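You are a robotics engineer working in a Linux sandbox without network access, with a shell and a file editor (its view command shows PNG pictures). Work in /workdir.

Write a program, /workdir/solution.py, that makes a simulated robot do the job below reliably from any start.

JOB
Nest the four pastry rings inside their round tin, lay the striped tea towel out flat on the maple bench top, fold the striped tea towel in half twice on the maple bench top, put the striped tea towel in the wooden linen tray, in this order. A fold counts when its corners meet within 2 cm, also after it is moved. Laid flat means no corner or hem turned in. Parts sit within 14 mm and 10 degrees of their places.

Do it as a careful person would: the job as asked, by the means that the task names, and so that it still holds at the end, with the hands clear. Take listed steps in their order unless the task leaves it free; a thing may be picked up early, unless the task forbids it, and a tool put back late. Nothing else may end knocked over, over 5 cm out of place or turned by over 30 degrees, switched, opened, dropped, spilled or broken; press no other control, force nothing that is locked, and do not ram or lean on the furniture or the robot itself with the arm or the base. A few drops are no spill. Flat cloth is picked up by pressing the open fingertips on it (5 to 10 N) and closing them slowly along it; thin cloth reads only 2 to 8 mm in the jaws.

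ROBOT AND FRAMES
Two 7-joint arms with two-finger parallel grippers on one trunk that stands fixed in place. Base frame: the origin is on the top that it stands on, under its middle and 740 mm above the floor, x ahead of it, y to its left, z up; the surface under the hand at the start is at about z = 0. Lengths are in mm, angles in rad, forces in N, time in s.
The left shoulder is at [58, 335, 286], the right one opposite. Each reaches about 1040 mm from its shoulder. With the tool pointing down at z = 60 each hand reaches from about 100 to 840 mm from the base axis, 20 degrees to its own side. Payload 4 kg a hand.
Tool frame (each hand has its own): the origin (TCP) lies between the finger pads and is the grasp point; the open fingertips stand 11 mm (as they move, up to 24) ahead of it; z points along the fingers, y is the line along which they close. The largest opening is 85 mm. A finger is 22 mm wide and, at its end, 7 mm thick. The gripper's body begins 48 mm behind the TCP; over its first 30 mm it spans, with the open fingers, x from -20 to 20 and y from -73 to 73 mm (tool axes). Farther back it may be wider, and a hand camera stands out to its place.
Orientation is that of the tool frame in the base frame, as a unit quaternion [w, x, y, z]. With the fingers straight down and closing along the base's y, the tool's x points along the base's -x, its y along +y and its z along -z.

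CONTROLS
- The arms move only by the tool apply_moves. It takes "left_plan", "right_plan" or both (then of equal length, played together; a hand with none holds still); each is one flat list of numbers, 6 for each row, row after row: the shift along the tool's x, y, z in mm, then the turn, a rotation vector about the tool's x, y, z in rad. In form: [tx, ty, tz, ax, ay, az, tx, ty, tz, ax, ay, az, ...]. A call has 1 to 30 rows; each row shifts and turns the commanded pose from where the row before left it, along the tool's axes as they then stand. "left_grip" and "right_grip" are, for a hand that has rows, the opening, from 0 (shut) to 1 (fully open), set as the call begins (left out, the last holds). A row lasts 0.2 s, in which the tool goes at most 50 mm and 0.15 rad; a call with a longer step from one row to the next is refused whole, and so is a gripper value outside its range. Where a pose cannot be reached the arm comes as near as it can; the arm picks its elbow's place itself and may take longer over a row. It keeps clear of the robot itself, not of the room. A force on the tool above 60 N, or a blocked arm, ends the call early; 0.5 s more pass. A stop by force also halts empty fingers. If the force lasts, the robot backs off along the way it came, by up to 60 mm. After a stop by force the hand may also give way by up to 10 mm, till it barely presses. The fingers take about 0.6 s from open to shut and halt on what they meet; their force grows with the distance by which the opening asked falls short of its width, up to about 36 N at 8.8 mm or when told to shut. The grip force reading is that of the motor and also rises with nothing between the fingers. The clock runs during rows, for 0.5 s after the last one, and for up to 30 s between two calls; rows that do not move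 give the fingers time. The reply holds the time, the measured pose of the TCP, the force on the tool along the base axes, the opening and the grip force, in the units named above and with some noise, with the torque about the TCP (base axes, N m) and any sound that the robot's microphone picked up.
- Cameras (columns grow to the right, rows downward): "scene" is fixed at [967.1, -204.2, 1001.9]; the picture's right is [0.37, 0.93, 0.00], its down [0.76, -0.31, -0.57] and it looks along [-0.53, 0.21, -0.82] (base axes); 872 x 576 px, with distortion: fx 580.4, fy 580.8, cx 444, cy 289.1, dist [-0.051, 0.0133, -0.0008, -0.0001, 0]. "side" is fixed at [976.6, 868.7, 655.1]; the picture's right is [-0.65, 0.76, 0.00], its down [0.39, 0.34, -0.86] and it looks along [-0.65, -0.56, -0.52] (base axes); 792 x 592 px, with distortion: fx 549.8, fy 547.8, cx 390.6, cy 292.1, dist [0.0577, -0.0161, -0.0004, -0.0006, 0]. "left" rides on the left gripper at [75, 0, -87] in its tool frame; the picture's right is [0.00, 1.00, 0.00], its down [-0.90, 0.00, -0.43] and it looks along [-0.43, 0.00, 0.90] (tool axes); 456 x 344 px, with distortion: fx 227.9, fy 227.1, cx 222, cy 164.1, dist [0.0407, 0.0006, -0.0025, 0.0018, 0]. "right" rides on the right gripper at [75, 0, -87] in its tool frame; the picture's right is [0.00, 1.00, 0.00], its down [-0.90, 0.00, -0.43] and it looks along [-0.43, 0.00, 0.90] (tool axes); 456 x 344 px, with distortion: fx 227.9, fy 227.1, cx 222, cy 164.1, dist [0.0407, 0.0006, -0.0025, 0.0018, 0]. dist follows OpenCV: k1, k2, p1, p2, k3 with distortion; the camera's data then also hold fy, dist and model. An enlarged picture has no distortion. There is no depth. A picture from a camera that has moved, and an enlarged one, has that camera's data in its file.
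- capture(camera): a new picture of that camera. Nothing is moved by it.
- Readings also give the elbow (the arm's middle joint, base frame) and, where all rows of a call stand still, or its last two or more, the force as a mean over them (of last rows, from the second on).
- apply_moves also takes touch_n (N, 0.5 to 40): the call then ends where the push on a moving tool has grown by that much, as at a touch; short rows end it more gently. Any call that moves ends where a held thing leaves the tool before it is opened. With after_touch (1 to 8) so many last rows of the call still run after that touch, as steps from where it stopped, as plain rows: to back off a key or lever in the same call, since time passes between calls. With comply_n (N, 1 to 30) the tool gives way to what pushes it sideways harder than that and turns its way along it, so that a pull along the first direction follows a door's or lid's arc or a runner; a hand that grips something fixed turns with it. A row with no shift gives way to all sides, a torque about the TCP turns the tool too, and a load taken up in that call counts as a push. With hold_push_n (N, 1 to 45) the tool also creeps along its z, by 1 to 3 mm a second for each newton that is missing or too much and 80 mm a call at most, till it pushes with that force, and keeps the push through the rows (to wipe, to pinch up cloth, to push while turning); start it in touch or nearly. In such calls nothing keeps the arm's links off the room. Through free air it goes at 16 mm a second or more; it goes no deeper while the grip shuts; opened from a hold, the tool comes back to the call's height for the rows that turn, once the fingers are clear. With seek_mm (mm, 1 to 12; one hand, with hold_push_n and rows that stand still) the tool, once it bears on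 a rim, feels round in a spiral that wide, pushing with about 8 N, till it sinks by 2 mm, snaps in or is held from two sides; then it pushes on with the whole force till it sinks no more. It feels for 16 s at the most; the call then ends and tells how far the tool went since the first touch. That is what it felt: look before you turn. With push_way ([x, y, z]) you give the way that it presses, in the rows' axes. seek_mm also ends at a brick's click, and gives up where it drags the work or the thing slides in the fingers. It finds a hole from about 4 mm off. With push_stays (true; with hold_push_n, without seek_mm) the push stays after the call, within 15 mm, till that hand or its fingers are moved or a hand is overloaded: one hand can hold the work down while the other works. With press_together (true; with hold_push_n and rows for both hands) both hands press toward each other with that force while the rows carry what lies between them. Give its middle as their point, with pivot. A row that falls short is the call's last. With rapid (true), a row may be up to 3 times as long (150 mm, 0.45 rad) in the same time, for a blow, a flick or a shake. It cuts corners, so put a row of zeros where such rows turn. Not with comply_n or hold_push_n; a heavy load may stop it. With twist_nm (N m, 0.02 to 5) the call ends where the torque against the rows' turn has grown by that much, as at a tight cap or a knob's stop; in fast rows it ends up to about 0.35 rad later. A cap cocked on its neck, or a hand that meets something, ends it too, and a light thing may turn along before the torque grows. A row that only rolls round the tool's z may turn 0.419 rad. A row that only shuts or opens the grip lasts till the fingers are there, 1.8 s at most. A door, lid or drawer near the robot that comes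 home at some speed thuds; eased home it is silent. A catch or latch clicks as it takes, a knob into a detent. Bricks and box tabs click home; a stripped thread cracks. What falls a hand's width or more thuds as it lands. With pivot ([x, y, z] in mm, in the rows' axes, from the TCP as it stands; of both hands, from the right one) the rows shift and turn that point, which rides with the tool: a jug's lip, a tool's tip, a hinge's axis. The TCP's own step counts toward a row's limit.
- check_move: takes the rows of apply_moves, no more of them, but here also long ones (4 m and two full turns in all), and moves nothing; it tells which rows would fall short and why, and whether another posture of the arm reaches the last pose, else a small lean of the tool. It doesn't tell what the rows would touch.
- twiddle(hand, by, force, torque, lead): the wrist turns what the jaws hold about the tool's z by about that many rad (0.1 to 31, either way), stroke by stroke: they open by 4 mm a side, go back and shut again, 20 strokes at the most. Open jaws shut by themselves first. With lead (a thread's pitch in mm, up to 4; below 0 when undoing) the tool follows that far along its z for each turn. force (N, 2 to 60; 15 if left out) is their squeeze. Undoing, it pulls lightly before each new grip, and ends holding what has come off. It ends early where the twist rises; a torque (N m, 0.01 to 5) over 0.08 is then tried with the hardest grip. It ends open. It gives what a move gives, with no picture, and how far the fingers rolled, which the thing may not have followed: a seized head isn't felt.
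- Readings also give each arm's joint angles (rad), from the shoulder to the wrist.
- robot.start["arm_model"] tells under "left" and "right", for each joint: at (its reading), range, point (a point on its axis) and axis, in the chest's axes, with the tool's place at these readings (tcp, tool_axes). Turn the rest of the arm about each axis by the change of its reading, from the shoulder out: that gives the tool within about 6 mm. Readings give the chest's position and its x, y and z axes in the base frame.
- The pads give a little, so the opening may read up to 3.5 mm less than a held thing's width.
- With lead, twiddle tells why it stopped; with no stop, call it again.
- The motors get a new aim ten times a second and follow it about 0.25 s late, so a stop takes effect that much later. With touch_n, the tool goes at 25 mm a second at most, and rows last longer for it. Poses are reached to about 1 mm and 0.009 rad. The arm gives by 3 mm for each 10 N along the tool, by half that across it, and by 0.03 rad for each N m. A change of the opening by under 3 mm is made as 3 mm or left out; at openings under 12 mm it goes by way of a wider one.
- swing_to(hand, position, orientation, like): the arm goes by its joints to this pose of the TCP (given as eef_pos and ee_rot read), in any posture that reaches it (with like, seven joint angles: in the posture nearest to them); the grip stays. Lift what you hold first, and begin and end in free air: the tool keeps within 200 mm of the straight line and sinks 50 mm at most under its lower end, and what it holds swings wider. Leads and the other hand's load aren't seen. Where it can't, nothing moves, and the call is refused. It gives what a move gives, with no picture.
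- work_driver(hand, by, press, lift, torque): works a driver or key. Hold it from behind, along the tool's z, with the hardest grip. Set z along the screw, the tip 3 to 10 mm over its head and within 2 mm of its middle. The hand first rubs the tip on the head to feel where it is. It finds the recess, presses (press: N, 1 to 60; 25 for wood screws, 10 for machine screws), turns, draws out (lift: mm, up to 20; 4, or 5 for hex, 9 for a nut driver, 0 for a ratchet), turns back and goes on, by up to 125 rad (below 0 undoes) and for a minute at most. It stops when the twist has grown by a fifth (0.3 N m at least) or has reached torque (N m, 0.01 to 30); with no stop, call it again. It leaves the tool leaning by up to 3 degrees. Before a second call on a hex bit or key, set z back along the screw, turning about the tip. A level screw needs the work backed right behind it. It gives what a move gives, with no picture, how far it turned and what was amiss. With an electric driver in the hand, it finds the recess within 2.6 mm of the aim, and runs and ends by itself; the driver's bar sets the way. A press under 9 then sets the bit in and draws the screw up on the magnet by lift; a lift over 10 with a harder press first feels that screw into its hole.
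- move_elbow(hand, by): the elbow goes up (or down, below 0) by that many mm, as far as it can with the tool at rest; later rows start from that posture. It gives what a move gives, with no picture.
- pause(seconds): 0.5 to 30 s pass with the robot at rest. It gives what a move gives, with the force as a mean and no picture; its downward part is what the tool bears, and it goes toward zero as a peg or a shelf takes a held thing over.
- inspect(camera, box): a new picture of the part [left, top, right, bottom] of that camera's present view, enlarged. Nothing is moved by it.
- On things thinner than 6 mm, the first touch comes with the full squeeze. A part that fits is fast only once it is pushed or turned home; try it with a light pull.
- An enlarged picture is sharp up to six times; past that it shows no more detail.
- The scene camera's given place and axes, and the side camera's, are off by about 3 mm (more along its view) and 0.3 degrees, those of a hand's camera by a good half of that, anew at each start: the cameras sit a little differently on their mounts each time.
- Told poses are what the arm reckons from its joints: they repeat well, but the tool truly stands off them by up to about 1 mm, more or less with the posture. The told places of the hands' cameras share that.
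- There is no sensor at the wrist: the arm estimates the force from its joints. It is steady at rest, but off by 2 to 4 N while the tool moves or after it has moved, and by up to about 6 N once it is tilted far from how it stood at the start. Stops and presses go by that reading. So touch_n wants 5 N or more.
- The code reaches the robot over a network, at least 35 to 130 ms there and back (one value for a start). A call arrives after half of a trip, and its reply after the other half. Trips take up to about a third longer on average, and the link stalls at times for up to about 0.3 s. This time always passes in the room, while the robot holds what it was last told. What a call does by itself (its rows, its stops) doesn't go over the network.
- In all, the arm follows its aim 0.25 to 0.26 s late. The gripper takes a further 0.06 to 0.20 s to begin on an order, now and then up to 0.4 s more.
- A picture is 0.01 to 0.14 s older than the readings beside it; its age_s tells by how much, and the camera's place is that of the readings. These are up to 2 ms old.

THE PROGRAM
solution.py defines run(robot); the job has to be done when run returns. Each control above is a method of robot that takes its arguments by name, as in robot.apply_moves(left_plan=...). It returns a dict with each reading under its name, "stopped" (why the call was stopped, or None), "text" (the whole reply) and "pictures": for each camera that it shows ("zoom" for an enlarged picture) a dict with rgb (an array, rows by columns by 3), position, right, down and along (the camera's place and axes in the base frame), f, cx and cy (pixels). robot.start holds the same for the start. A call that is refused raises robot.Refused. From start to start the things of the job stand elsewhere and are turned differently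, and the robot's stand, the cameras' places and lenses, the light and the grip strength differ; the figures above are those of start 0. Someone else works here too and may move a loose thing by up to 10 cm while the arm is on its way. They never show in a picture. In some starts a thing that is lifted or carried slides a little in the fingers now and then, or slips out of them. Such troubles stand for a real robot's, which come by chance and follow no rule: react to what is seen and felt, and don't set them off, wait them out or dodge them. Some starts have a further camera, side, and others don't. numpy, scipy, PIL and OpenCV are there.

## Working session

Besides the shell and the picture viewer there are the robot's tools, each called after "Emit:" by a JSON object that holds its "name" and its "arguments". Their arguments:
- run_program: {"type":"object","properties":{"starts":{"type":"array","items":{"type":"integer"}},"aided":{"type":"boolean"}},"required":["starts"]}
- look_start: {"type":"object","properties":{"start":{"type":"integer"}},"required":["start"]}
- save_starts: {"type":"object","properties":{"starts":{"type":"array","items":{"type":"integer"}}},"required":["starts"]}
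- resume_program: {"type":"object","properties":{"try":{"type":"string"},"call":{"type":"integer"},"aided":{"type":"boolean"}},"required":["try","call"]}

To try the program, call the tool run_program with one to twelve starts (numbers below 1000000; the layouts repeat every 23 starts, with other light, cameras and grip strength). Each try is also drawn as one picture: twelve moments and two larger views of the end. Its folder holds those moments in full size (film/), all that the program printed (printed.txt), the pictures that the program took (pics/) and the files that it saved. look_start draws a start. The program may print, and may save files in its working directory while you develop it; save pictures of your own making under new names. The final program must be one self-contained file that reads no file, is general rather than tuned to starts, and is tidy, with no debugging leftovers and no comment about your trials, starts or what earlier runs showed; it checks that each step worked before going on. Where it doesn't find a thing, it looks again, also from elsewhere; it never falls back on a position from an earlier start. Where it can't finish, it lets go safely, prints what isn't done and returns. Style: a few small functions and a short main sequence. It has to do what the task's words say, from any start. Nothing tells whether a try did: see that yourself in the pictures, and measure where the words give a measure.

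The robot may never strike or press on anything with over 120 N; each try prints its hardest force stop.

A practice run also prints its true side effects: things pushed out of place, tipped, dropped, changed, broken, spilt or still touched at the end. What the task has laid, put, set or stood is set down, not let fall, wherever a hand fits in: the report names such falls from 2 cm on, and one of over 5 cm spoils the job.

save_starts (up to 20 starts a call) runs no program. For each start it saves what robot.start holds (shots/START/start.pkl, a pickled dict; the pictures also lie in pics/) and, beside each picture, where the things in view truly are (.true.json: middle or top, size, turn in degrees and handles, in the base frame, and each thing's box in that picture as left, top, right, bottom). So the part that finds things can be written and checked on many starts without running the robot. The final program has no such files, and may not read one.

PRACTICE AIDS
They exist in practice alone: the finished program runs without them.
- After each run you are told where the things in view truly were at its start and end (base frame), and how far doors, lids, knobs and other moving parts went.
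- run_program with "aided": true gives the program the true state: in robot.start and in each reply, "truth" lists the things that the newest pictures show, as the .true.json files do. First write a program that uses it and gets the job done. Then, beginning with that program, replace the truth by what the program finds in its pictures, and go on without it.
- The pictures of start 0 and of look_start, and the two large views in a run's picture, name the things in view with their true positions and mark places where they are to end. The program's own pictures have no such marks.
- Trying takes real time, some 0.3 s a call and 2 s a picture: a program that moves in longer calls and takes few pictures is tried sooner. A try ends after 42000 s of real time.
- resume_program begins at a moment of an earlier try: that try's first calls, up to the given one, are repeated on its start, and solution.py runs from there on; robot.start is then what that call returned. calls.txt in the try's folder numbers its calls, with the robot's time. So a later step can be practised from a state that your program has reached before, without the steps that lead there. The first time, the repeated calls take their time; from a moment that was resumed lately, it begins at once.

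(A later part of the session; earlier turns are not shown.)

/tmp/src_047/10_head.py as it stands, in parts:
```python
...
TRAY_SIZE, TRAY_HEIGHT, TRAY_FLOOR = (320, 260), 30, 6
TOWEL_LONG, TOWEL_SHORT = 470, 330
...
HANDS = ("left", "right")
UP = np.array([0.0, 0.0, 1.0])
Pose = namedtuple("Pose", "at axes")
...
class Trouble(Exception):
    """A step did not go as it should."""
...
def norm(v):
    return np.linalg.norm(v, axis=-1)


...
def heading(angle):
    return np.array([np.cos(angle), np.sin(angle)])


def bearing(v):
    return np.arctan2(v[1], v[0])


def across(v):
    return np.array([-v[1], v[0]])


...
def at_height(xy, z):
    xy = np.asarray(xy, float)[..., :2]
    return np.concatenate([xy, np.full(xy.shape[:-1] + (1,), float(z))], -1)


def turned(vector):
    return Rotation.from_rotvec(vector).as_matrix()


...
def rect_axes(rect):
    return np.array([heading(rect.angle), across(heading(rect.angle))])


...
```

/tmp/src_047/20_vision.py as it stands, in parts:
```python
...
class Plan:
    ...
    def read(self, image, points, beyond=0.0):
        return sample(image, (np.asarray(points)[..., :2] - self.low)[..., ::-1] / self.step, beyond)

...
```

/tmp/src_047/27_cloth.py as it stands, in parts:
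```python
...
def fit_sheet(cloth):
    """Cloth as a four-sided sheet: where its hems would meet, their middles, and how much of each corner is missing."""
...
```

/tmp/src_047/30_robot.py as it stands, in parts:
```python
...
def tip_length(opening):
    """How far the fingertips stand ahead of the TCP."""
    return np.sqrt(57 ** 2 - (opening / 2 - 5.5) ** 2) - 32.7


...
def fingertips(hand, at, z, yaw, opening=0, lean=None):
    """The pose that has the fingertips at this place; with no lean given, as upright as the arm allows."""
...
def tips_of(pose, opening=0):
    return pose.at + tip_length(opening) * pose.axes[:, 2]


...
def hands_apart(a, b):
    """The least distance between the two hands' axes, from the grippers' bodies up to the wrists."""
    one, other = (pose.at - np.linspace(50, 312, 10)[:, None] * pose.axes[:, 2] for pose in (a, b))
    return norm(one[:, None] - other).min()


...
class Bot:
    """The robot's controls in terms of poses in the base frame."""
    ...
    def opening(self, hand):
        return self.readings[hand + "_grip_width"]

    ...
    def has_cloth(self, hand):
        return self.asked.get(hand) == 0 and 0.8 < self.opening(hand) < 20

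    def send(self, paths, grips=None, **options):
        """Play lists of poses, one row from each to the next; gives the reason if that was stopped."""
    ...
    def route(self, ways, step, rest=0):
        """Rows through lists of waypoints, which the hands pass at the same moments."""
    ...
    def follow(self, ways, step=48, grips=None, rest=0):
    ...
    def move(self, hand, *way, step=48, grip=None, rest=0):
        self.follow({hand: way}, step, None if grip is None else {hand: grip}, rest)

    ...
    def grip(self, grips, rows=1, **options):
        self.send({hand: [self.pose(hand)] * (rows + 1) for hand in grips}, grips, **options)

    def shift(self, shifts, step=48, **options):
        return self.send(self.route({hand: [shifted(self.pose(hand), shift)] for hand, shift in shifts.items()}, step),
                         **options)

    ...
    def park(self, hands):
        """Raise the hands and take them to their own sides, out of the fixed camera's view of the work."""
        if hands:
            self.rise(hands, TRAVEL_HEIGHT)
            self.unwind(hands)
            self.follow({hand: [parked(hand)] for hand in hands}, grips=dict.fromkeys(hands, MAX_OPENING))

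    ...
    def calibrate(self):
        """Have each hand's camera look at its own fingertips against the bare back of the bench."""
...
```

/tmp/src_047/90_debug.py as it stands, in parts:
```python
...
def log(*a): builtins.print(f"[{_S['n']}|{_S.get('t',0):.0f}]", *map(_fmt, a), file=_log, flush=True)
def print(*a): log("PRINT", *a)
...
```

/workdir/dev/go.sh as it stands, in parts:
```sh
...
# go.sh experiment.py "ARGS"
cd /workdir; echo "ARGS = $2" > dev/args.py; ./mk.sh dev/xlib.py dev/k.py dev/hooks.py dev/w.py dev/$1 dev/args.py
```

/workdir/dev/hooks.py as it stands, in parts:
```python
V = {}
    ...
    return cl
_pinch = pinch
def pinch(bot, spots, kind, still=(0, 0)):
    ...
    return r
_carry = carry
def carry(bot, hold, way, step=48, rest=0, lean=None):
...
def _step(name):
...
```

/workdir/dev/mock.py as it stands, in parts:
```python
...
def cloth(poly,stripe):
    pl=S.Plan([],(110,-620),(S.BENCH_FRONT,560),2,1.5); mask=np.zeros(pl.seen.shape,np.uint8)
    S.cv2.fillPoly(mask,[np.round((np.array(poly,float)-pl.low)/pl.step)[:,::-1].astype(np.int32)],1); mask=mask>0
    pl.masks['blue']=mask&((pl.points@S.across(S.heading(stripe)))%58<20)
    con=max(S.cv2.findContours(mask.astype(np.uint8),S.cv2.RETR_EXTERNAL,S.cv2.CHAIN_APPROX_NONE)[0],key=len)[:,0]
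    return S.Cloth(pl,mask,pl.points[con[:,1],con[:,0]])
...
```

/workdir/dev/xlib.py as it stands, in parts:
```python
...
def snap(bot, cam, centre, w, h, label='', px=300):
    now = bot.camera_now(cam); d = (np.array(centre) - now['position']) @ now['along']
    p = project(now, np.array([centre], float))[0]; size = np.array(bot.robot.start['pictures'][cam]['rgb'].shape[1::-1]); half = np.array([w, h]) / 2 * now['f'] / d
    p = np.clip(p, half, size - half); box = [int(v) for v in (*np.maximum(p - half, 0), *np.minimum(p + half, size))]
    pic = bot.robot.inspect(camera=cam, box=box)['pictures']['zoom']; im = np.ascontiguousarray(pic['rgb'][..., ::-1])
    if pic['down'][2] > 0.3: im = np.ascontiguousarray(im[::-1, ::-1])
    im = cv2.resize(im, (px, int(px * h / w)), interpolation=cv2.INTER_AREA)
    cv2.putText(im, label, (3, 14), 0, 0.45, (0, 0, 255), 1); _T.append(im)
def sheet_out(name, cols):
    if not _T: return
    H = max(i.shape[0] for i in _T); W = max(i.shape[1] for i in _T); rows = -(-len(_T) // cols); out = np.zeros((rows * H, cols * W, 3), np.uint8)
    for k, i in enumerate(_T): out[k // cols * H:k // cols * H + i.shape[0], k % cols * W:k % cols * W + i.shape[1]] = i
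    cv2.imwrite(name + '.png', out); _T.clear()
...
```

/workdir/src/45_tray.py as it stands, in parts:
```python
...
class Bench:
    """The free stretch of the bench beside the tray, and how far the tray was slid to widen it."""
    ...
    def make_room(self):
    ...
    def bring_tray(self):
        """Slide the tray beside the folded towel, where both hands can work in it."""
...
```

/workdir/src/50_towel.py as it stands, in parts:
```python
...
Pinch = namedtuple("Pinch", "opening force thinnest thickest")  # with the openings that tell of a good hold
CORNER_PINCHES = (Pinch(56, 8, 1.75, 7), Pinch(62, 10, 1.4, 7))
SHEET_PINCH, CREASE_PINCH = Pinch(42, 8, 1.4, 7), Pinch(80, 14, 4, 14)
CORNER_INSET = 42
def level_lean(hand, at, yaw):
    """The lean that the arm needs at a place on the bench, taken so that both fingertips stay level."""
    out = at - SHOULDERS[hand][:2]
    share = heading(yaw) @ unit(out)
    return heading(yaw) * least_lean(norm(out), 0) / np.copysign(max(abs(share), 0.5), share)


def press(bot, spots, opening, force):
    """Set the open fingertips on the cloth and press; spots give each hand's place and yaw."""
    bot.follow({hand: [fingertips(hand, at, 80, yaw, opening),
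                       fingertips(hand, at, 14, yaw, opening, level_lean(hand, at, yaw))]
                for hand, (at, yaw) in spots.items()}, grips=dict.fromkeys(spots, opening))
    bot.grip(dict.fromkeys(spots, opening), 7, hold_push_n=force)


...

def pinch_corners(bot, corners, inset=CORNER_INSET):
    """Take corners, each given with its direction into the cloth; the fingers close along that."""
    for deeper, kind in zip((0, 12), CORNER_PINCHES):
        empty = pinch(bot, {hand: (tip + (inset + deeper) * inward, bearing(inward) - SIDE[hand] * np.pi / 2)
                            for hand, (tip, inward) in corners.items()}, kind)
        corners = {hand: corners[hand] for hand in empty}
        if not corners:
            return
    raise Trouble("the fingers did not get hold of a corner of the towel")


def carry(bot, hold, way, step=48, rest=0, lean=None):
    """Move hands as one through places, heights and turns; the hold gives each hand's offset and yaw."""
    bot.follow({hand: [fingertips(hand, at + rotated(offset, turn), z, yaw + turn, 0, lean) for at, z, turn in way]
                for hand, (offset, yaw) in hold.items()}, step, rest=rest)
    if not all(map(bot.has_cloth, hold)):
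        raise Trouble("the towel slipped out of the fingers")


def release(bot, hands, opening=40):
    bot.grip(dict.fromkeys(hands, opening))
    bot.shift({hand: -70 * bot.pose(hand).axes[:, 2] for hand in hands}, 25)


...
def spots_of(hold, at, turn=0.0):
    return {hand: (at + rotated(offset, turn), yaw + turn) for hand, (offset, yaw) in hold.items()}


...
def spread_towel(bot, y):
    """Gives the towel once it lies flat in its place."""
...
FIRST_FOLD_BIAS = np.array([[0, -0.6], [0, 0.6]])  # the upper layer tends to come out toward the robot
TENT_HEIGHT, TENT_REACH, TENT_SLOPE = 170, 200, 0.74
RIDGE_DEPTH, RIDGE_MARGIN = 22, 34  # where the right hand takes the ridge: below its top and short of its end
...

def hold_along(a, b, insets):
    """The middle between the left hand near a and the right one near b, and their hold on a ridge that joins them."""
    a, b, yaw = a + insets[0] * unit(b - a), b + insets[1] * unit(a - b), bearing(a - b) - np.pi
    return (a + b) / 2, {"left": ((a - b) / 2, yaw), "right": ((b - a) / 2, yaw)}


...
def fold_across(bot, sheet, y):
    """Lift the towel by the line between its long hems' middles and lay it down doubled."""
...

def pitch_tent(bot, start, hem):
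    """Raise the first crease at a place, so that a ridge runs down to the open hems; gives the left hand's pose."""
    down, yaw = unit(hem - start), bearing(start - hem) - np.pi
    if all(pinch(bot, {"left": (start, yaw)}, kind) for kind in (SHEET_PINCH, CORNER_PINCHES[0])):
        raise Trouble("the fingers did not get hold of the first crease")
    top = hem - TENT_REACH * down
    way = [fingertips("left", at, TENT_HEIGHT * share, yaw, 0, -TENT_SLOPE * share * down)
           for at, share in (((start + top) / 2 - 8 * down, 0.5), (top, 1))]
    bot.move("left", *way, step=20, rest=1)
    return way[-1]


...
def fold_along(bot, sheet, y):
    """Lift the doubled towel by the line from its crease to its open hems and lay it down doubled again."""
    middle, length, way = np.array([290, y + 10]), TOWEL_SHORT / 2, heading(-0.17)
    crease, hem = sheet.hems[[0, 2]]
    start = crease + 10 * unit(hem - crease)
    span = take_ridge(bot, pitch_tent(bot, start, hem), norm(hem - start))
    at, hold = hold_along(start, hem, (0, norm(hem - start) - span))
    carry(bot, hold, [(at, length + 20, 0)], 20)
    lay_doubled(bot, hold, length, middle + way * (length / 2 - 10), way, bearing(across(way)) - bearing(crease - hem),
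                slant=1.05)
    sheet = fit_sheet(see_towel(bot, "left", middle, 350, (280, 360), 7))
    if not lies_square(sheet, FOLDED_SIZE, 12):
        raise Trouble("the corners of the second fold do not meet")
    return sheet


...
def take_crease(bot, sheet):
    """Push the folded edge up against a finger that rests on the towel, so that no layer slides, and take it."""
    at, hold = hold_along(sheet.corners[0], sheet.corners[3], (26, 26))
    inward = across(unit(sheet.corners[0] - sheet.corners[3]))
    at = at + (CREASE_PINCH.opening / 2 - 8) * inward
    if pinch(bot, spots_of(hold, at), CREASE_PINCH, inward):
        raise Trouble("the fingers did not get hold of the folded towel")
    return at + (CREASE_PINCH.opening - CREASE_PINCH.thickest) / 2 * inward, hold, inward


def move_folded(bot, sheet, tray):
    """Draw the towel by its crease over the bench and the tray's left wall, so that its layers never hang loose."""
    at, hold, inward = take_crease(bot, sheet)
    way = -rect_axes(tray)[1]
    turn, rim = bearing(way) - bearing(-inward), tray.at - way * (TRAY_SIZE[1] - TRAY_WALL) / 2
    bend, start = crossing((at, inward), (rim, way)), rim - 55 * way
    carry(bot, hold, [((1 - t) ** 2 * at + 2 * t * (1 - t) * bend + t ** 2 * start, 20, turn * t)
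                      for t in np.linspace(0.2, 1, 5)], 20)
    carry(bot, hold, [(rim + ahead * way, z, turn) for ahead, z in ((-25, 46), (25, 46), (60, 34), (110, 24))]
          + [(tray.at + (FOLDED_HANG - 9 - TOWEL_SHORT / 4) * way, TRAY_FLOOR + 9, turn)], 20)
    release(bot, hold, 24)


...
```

```bash
cd /workdir; cp -r src /tmp/src_053; python3 - <<'E'
import re
p='src/50_towel.py'; s=open(p).read()
a=s.index('def press(bot'); b=s.index('def pinch_corners')
s=s[:a]+'''def press(bot, spots, opening, force, lean=(0, 0), **options):
    """Set the open fingertips on the cloth and press; spots give each hand's place and yaw."""
    bot.follow({hand: [fingertips(hand, at, 80, yaw, opening),
                       fingertips(hand, at, 15, yaw, opening, level_lean(hand, at, yaw) + lean)]
                for hand, (at, yaw) in spots.items()}, grips=dict.fromkeys(spots, opening))
    bot.grip(dict.fromkeys(spots, opening), 7, hold_push_n=force, **options)


def slant_for(drop, opening):
    """The lean that puts one fingertip so much lower than the other."""
    return drop / (opening + 7)


def work_fingers(bot, stills, first, last, force, drop=0):
    """Close or open the fingers slowly along the cloth.

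    Each hand's `still` points to a finger that stays put; the other one keeps lower than that by `drop`."""
    openings = np.linspace(first, last, 1 + max(5, int(np.ceil(abs(first - last) / 9.5))))
    for before, after in zip(openings, openings[1:]):
        ways = {}
        for hand, still in stills.items():
            pose, more = bot.pose(hand), slant_for(drop, after) - slant_for(drop, before)
            axes = turned(-more * at_height(across(still), 0)) @ pose.axes
            tips = tips_of(pose, before) + at_height(still, 0) * (before - after) / 2
            ways[hand] = [Pose(tips - tip_length(before) * axes[:, 2], axes)]
        bot.send(bot.route(ways, 48), dict.fromkeys(stills, after), hold_push_n=force)


def shut_and_lift(bot, hands, kind):
    """Gives the hands without a good hold."""
    bot.grip(dict.fromkeys(hands, 0), 2)
    for _ in range(2):
        jammed = [hand for hand in hands if bot.opening(hand) > kind.thickest]
        if jammed:
            bot.shift(dict.fromkeys(jammed, 2 * UP), grips={hand: bot.opening(hand) + 5 for hand in jammed})
            bot.grip(dict.fromkeys(jammed, 0))
    bot.shift(dict.fromkeys(hands, 18 * UP))
    return [hand for hand in hands if not bot.has_cloth(hand) or bot.opening(hand) < kind.thinnest]


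def gather(bot, hands, kind):
    """Push up a ridge between the pressing fingers and take it; gives the hands without a good hold."""
    work_fingers(bot, dict.fromkeys(hands, (0, 0)), kind.opening, max(kind.thickest, 9), kind.force)
    bot.shift(dict.fromkeys(hands, 5 * UP))
    return shut_and_lift(bot, hands, kind)


def pinch(bot, spots, kind):
    press(bot, spots, kind.opening, kind.force)
    return gather(bot, list(spots), kind)


'''+s[b:]
s=s.replace('SHEET_PINCH, CREASE_PINCH = Pinch(42, 8, 1.4, 7), Pinch(80, 14, 4, 14)','SHEET_PINCH, HEMS_PINCH, CREASE_PINCH = Pinch(42, 8, 1.4, 7), Pinch(56, 8, 3, 9), Pinch(80, 8, 4, 11)')
a=s.index('TENT_HEIGHT, TENT_REACH'); b=s.index('def hold_along')
s=s[:a]+'TENT_SLOPE = 0.5\nMIDDLE_LINE_INSETS = (10, 14)\n\n\n'+s[b:]
a=s.index('def pitch_tent'); b=s.index('    carry(bot, hold, [(at, length + 20, 0)], 20)')
s=s[:a]+'''def take_middle_line(bot, spots):
    """Pin the open hems and raise the first crease, so that both layers arch up between the fingers that pin them."""
    (crease, yaw), (hems, _) = spots["left"], spots["right"]
    press(bot, {"right": spots["right"]}, HEMS_PINCH.opening, HEMS_PINCH.force, push_stays=True)
    if all(pinch(bot, {"left": spots["left"]}, kind) for kind in (SHEET_PINCH, CORNER_PINCHES[0])):
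        raise Trouble("the fingers did not get hold of the first crease")
    bot.move("left", *[fingertips("left", hems + (crease - hems) * np.cos(slope), norm(crease - hems) * np.sin(slope), yaw)
                       for slope in TENT_SLOPE * np.array([0.5, 1])], step=20, rest=1)
    if gather(bot, ["right"], HEMS_PINCH):
        raise Trouble("the fingers did not get hold of both open hems")


def fold_along(bot, sheet, y):
    """Lift the doubled towel by the line from its crease to its open hems and lay it down doubled again."""
    middle, length, way = np.array([290, y + 10]), TOWEL_SHORT / 2, heading(-0.17)
    crease, hem = sheet.hems[[0, 2]]
    at, hold = hold_along(crease, hem, MIDDLE_LINE_INSETS)
    take_middle_line(bot, spots_of(hold, at))
'''+s[b:]
a=s.index('    at = at + (CREASE_PINCH.opening / 2 - 8)'); b=s.index('def move_folded')
s=s[:a]+'''    opening, force, drop = CREASE_PINCH.opening, CREASE_PINCH.force, 4
    press(bot, spots_of(hold, at + (opening / 2 - 8) * inward), opening, force, slant_for(drop, opening) * inward)
    work_fingers(bot, dict.fromkeys(HANDS, inward), opening, 14, force, drop)
    bot.shift(dict.fromkeys(HANDS, at_height(4 * inward, 0)), grips=dict.fromkeys(HANDS, 0))
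    if shut_and_lift(bot, HANDS, CREASE_PINCH):
        raise Trouble("the fingers did not get hold of the folded towel")
    return at + (opening - 15) * inward, hold, inward


'''+s[b:]
s=s.replace('''TRAY_FLOOR + 9, turn)], 20)
    release(bot, hold, 24)''','''TRAY_FLOOR + 9, turn)], 20)
    release(bot, hold)''')
s=s.replace('''    bot.shift({hand: -70 * bot.pose(hand).axes[:, 2] for hand in hands}, 25)''','''    bot.shift(dict.fromkeys(hands, 70 * UP), 25)''')
open(p,'w').write(s)
p='dev/hooks.py'; s=open(p).read()
a=s.index('_pinch = pinch'); b=s.index('_carry = carry')
s=s[:a]+'''_sal = shut_and_lift
def shut_and_lift(bot, hands, kind):
    n = _S['n']; r = _sal(bot, hands, kind)
    log('PINCH', *[f"{h[0]}{bot.opening(h)}/{bot.readings[h + '_grasp_force']:.0f}" for h in hands], 'jam' * ((_S['n'] - n - 2) // 2))
    return r
'''+s[b:]
open(p,'w').write(s)
E
cat dev/sum7.py; grep -n "def nest_rings" -A28 src/40_rings.py; cat dev/mock.py | head -60
```

```text
import sys,glob,re,ast,numpy as np
for run in sys.argv[1:]:
  for d in sorted(glob.glob(f'/workdir/runs/{run}_start*'),key=lambda s:int(s.split('start')[1])):
    out=[];stage=None;last=''
    for l in open(d+'/log.txt'):
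        m=re.search(r'STEP (\w+)',l)
        if m:
            stage=m.group(1)
            k={'lay_outward':'O','lay_inward':'I','take_long_hem':'H','draw_into_place':'D','set_cloth_down':'down','slide_cloth':'','trailL':'tL','trailR':'tR','fold_across':'|F1','pitch_tent':'|F2','move_folded':'|T'}.get(stage,'')
            if stage.startswith('smooth'): k='s'+stage[-1]
            if stage=='slide_cloth' and 'D'!=(out or [''])[-1]: k='slide'
            if k: out.append(k)
        m=re.search(r'\] span (\d+)',l)
        if m and out and out[-1] in('tL','tR'): out[-1]+=m.group(1)
        if 'PINCH' in l and stage in('pitch_tent','move_folded'): out.append(re.sub(r'/\d+|0 | calls',' ',l.split('PINCH')[1]).strip().replace('  ',' ').replace('ridge ','R'))
        if 'STATE hang' in l:
            c=np.array(ast.literal_eval(l[l.index('[['):]));
            if stage!='fold_across': out.append(str((c[:,2]-c[:,2].min()).tolist()).replace(' ',''))
        if 'STATE laid' in l: out.append('->'+re.search(r'pairs (\S+)',l).group(1)+('' if stage=='fold_across' else '/'+re.search(r'all (\S+)',l).group(1)))
        if 'SEEN' in l and stage in('fold_along','move_folded','slide_cloth') and ' all ' in l and int(re.search(r'all (\S+)',l).group(1))<200: out.append('='+re.search(r'all (\S+)',l).group(1))
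        if 'SEEN ?' in l: out.append('?')
        if 'PRINT' in l: out.append('!'+l.split('PRINT')[1].replace('Beginning again with the towel:','').replace('the ','').strip()[:42]+'!')
        if 'Error' in l and 'SEEN ?' not in l: out.append(l.strip())
    print(d.split('start')[-1],' '.join(out))
276:def nest_rings(bot):
277-    count = 0
278-    for _ in range(16):
279-        try:
280-            count = next_ring_step(bot, count)
281-        except Trouble as trouble:
282-            print("Trying again:", trouble)
283-            let_go_of_ring(bot)
284-        if count is None:
285-            return
286-    raise Trouble("the rings would not all go into the tin")
287-
288-
"""kinematic dry run of solution.py: mock.py layout"""
import sys,os,pickle,json,numpy as np; sys.path.insert(0,'/workdir/dev'); sys.path.insert(0,'/workdir')
os.makedirs('/tmp/mock',exist_ok=True); os.chdir('/tmp/mock')
import solution as S, lay
from scipy.spatial.transform import Rotation as R
lo=int(sys.argv[1]); O=lay.things(lo)
class Refused(Exception): pass
class Mock:
    Refused=Refused
    def __init__(s):
        s.start=pickle.load(open(f'/workdir/shots/{lo}/start.pkl','rb')); s.r={k:v for k,v in s.start.items() if k!='pictures'}; s.t=0; s.worst={}
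    def apply_moves(s,**kw):
        P={h:S.Bot.pose(type('B',(),{'readings':s.r}),h) for h in S.HANDS}; n=0; st=None
        rows={h:np.reshape(kw[h+'_plan'],(-1,6)) for h in S.HANDS if h+'_plan' in kw}
        assert len({len(r) for r in rows.values()})==1
        for i in range(len(next(iter(rows.values())))):
            for h,r in rows.items():
                assert np.linalg.norm(r[i,:3])<=50 and np.linalg.norm(r[i,3:])<=0.15,(h,r[i])
                p=P[h]; P[h]=p=S.Pose(p.at+p.axes@r[i,:3],p.axes@R.from_rotvec(r[i,3:]).as_matrix())
                w=p.at-312*p.axes[:,2]; d=np.linalg.norm(w-S.SHOULDERS[h]); yaw=S.lean_and_yaw(h,p)[1]-S.easy_yaw(h,p.at)
                if not 228<d<722 or abs(yaw)>2.95: S.log('MOCK reach',h,p,d,yaw)
            seg={h:np.linspace(P[h].at-60*P[h].axes[:,2],P[h].at-312*P[h].axes[:,2],8) for h in P}
            d=np.linalg.norm(seg['left'][:,None]-seg['right'],axis=-1).min()
            if d<150: S.log('MOCK close',d,P['left'],P['right'])
            s.t+=0.2
        s.t+=0.6
        for h in rows:
            q=R.from_matrix(P[h].axes).as_quat(); s.r[h+'_eef_pos']=P[h].at; s.r[h+'_ee_rot']=q[[3,0,1,2]]
            if h+'_grip' in kw:
                g=kw[h+'_grip']; assert 0<=g<=1; hold=6.0 if 1 and s.r[h+'_grip_width']==30 and P[h].at[2]>33 and not kw.get('hold_push_n') else 4.5
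                s.r[h+'_grip_width']=round(max(g*85,hold),1); s.r[h+'_grasp_force']=30 if g==0 else 0
        s.r['t']=s.t; return dict(s.r,stopped=st,text='')
    def capture(s,camera): return dict(s.r,pictures={camera:s.start['pictures'][camera]},text='')
    def inspect(s,camera,box): return dict(s.r,pictures={'zoom':s.start['pictures'][camera]},text='')
m=Mock()
def rect_of(k,size):
    c,_,y=O[k]; return S.Rect(np.array(c,float),np.radians(y-90),size)
state={'tray':rect_of('tray',S.TRAY_SIZE)}
S.find_tray=lambda p: state['tray']; S.find_board=lambda p: rect_of('board',S.BOARD_SIZE)
_st=S.slide_tray
def st(bot,tray,shift): _st(bot,tray,shift); state['tray']=tray._replace(at=tray.at+shift)
S.slide_tray=st
def cloth(poly,stripe):
    pl=S.Plan([],(110,-620),(S.BENCH_FRONT,560),2,1.5); mask=np.zeros(pl.seen.shape,np.uint8)
    S.cv2.fillPoly(mask,[np.round((np.array(poly,float)-pl.low)/pl.step)[:,::-1].astype(np.int32)],1); mask=mask>0
    pl.masks['blue']=mask&((pl.points@S.across(S.heading(stripe)))%58<20)
    con=max(S.cv2.findContours(mask.astype(np.uint8),S.cv2.RETR_EXTERNAL,S.cv2.CHAIN_APPROX_NONE)[0],key=len)[:,0]
    return S.Cloth(pl,mask,pl.points[con[:,1],con[:,0]])
def box(x0,x1,y,w): return [(x0,y-w/2),(x1,y-w/2),(x1,y+w/2),(x0,y+w/2)]
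F=int(os.environ.get('F',1))
def script():
    y=state['y']; t=np.array(O['towel']); fy=np.clip(105,y-95,y+95)
    yield cloth(t+np.array([[130,120],[40,110],[-100,0],[-100,-80],[60,-60],[110,40]]),0)
    yield cloth([(410,y-100),(450,y-60),(450,y+150),(340,y+150),(370,y-50)],0)
    for _ in range(2): yield cloth([(282,y-117*F),(540,y-280*F),(540,y+220*F)],0.92*F)
    yield cloth(box(300,630,y,470),1.57)
    b=box(232,564,y,470); yield cloth(b[:3]+[(252,y+235),(232,y+215)],1.57); yield cloth(box(300,630,y,470),1.57)
    yield cloth(b,1.57)
    if S.V.get('iron'): yield cloth(b,1.57)
    yield cloth(box(232,564,fy,232),1.57)
```

```bash
cd /workdir; sed -i 's/    bot.grip(dict.fromkeys(hands, 0), 2)/    bot.grip(dict.fromkeys(hands, 0))/' src/50_towel.py
cat > dev/x1.py <<'E'

PATIENCE = 330
V['aided'] = 1
_step('take_middle_line')
_gather = gather
def gather(bot, hands, kind):
    if kind is HEMS_PINCH: snap(bot, 'right', tips_of(bot.pose('right'), 56), 150, 110, 'tent', 280); snap(bot, 'scene', tips_of(bot.pose('right'), 56) + [0, 100, 30], 450, 330, '', 280)
    r = _gather(bot, hands, kind)
    if kind is HEMS_PINCH: snap(bot, 'right', tips_of(bot.pose('right')), 150, 110, f"{bot.opening('left')} {bot.opening('right')}", 280); log('STEP fold_along')
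    return r
_see = see_towel
def see_towel(bot, hand, at, distance=480, *a, **k):
    r = _see(bot, hand, at, distance, *a, **k)
    if distance == 350 or hand == 'right' and k.get('others') is None: snap(bot, hand, at_height(at, 10), 340, 250, '', 280)
    return r
def variant(k):
    global HEMS_PINCH, TENT_SLOPE
    HEMS_PINCH, TENT_SLOPE = [(Pinch(56, 8, 3, 9), 0.45), (Pinch(56, 8, 3, 9), 0.7)][k % 2]; log('PRINT var', HEMS_PINCH.opening, TENT_SLOPE)
def _run(robot):
    variant(int(abs(sum(robot.start['pictures']['scene']['position'])) * 10))
    bot = Bot(robot); bench = Bench(bot); bot.calibrate()
    try:
        bench.make_room(); sheet = spread_towel(bot, bench.middle)
        sheet = fold_across(bot, sheet, bench.folding_y); sheet = fold_along(bot, sheet, bench.folding_y)
        tray = bench.bring_tray(); move_folded(bot, sheet, tray); bot.park(['left'])
        sheet = fit_sheet(see_towel(bot, "right", tray.at, 400, (340, 340), TRAY_FLOOR + 7))
        log('PRINT off', (sheet.hems.mean(0) - tray.at) @ rect_axes(tray).T, np.degrees(bearing(sheet.hems[3] - sheet.hems[1]) - tray.angle))
    except Trouble as t: print(t)
    finally: sheet_out('exp', 5)
E
sed -i "s/'pitch_tent'/'take_middle_line'/g" dev/sum7.py; cat > dev/q6.py <<'E'

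PATIENCE = 800
_step('take_middle_line')
V['aided'] = 1
E
./mk.sh dev/xlib.py dev/hooks.py dev/q6.py; TIN=450 python3 dev/mock.py 17; grep -E "MOCK|PRINT|Error" /tmp/mock/log.txt | cut -c1-200 | head -20; ./mk.sh dev/xlib.py dev/hooks.py dev/x1.py
```

```text
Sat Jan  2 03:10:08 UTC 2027
[114|177] PRINT Beginning again with the towel: the hands would come too near each other 
[189|286] PRINT Beginning again with the towel: the corners of the first fold do not meet 
[206|313] PRINT Beginning again with the towel: the corners of the first fold do not meet 
[223|340] PRINT Beginning again with the towel: the corners of the first fold do not meet 
[240|367] PRINT Beginning again with the towel: the corners of the first fold do not meet 
[257|394] PRINT Beginning again with the towel: the corners of the first fold do not meet 
[274|421] PRINT Beginning again with the towel: the corners of the first fold do not meet 
[291|448] PRINT Beginning again with the towel: the corners of the first fold do not meet 
[308|475] PRINT Beginning again with the towel: the corners of the first fold do not meet 
[325|502] PRINT Beginning again with the towel: the corners of the first fold do not meet 
[342|529] PRINT Beginning again with the towel: the corners of the first fold do not meet 
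[360|559] PRINT Not done, because the corners of the first fold do not meet: lay the towel flat, fold it twice and put it in the tray 
[114|177] PRINT Beginning again with the towel: the hands would come too near each other
[189|286] PRINT Beginning again with the towel: the corners of the first fold do not meet
[206|313] PRINT Beginning again with the towel: the corners of the first fold do not meet
[223|340] PRINT Beginning again with the towel: the corners of the first fold do not meet
[240|367] PRINT Beginning again with the towel: the corners of the first fold do not meet
[257|394] PRINT Beginning again with the towel: the corners of the first fold do not meet
[274|421] PRINT Beginning again with the towel: the corners of the first fold do not meet
[291|448] PRINT Beginning again with the towel: the corners of the first fold do not meet
[308|475] PRINT Beginning again with the towel: the corners of the first fold do not meet
[325|502] PRINT Beginning again with the towel: the corners of the first fold do not meet
[342|529] PRINT Beginning again with the towel: the corners of the first fold do not meet
[360|559] PRINT Not done, because the corners of the first fold do not meet: lay the towel flat, fold it twice and put it in the tray
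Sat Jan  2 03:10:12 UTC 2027
```

```bash
cd /workdir; grep -B12 -m1 "too near" /tmp/mock/log.txt | cut -c1-200; cat > /tmp/t.py <<'E'
import numpy as np,sys,glob
exec(''.join(open(f).read() for f in sorted(glob.glob('/workdir/src/[1-8]*.py'))))
for y in (10,60,105,160):
  crease,hem=np.array([396,y+117.]),np.array([396,y-117.])
  at,hold=hold_along(crease,hem,(10,14)); sp=spots_of(hold,at); (c,yaw),(h,_)=sp['left'],sp['right']
  R=fingertips('right',h,4,yaw,56,level_lean('right',h,yaw))
  for sl in (0,0.25,0.45,0.7):
    L=fingertips('left',h+(c-h)*np.cos(sl),norm(c-h)*np.sin(sl),yaw); print(y,sl,round(hands_apart(L,R)),np.round(L.axes[:,2],2),np.round(R.axes[:,2],2))
E
python3 /tmp/t.py
```

```text
[107|162]    mv l[547,26,42] F[0,0,0] w4.5/30 j[-0.4,0.4,0.3] r[249,27,42] F[0,0,0] w4.5/30 j[0.9,0.5,0.0] 1 
[108|163]    mv l[547,26,60] F[0,0,0] w4.5/30 j[-0.4,0.4,0.3] r[249,27,60] F[0,0,0] w4.5/30 j[0.9,0.5,0.0] 1 
[108|163] PINCH l4.5/30 r4.5/30 
[109|164]    mv l[547,26,189] F[0,0,0] w4.5/30 j[-0.4,0.4,0.3] r[249,27,189] F[0,0,0] w4.5/30 j[0.9,0.5,0.0] 5 
[110|166]    mv l[545,-58,279] F[0,0,0] w4.5/30 j[-0.4,0.4,0.3] r[247,-58,279] F[0,0,0] w4.5/30 j[0.9,0.5,0.0] 8 
[111|170]    mv l[545,212,33] F[0,0,0] w4.5/30 j[-0.4,0.4,0.3] r[247,212,33] F[0,0,0] w4.5/30 j[0.9,0.5,0.0] 16 
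[112|171]    mv l[545,212,33] F[0,0,0] w24.0/0 j[-0.4,0.4,0.3] r[247,212,33] F[0,0,0] w24.0/0 j[0.9,0.5,0.0] 1 
[113|173]    mv l[545,212,144] F[0,0,0] w24.0/0 j[-0.4,0.4,0.3] r[247,212,144] F[0,0,0] w24.0/0 j[0.9,0.5,0.0] 6 
[114|177]    mv l[411,105,385] F[0,0,0] w85.0/0 j[-0.4,0.4,0.3] r[400,-440,330] F[0,0,0] w24.0/0 j[0.9,0.5,0.0] 16 
[114|177] SEEN open 0 top 0 area 0.50 miss [0,0,0,0] len [333,232,333,232] pairs 0,0 all 0 T [[0,0,0],[0,0,0],[0,0,0],[0,0,0]] S [[564,221],[231,222],[232,-11],[565,-11]]
[114|177] STEP fold_along
[114|177] STEP take_middle_line
[114|177] PRINT Beginning again with the towel: the hands would come too near each other
10 0 210 [ 0.  0. -1.] [ 0.  0. -1.]
10 0.25 204 [ 0.  0. -1.] [ 0.  0. -1.]
10 0.45 189 [ 0.  0. -1.] [ 0.  0. -1.]
10 0.7 161 [ 0.  0. -1.] [ 0.  0. -1.]
60 0 210 [ 0.  0. -1.] [ 0.  0. -1.]
60 0.25 204 [ 0.  0. -1.] [ 0.  0. -1.]
60 0.45 189 [ 0.  0. -1.] [ 0.  0. -1.]
60 0.7 161 [ 0.  0. -1.] [ 0.  0. -1.]
105 0 210 [ 0.  0. -1.] [ 0.  0. -1.]
105 0.25 204 [ 0.  0. -1.] [ 0.  0. -1.]
105 0.45 189 [ 0.  0. -1.] [ 0.  0. -1.]
105 0.7 161 [ 0.  0. -1.] [ 0.  0. -1.]
160 0 210 [ 0.  0. -1.] [ 0.  0. -1.]
160 0.25 204 [ 0.  0. -1.] [ 0.  0. -1.]
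160 0.45 189 [ 0.  0. -1.] [ 0.  0. -1.]
160 0.7 161 [ 0.  0. -1.] [ 0.  0. -1.]
```

```bash
cd /workdir; python3 - <<'E'
p='src/50_towel.py'; s=open(p).read()
s=s.replace('''    press(bot, {"right": spots["right"]}, HEMS_PINCH.opening, HEMS_PINCH.force, push_stays=True)
    if all(pinch(bot, {"left": spots["left"]}, kind) for kind in (SHEET_PINCH, CORNER_PINCHES[0])):
''','''    press(bot, spots, HEMS_PINCH.opening, HEMS_PINCH.force, push_stays=True)
    if gather(bot, ["left"], HEMS_PINCH._replace(thinnest=1.4)) and pinch(bot, {"left": spots["left"]}, CORNER_PINCHES[1]):
''')
open(p,'w').write(s)
E
./mk.sh dev/xlib.py dev/hooks.py dev/q6.py; TIN=450 python3 dev/mock.py 17; grep -E "MOCK|PRINT|Error" /tmp/mock/log.txt | cut -c1-200 | head -8; ./mk.sh dev/xlib.py dev/hooks.py dev/x1.py
```

```text
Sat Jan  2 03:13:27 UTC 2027
[163|248] MOCK reach left P([486.0, -235.0, 120.0]) 722.31 0.84 
[168|258] STAGE tray [] 
[163|248] MOCK reach left P([486.0, -235.0, 120.0]) 722.31 0.84
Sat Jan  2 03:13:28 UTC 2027
```

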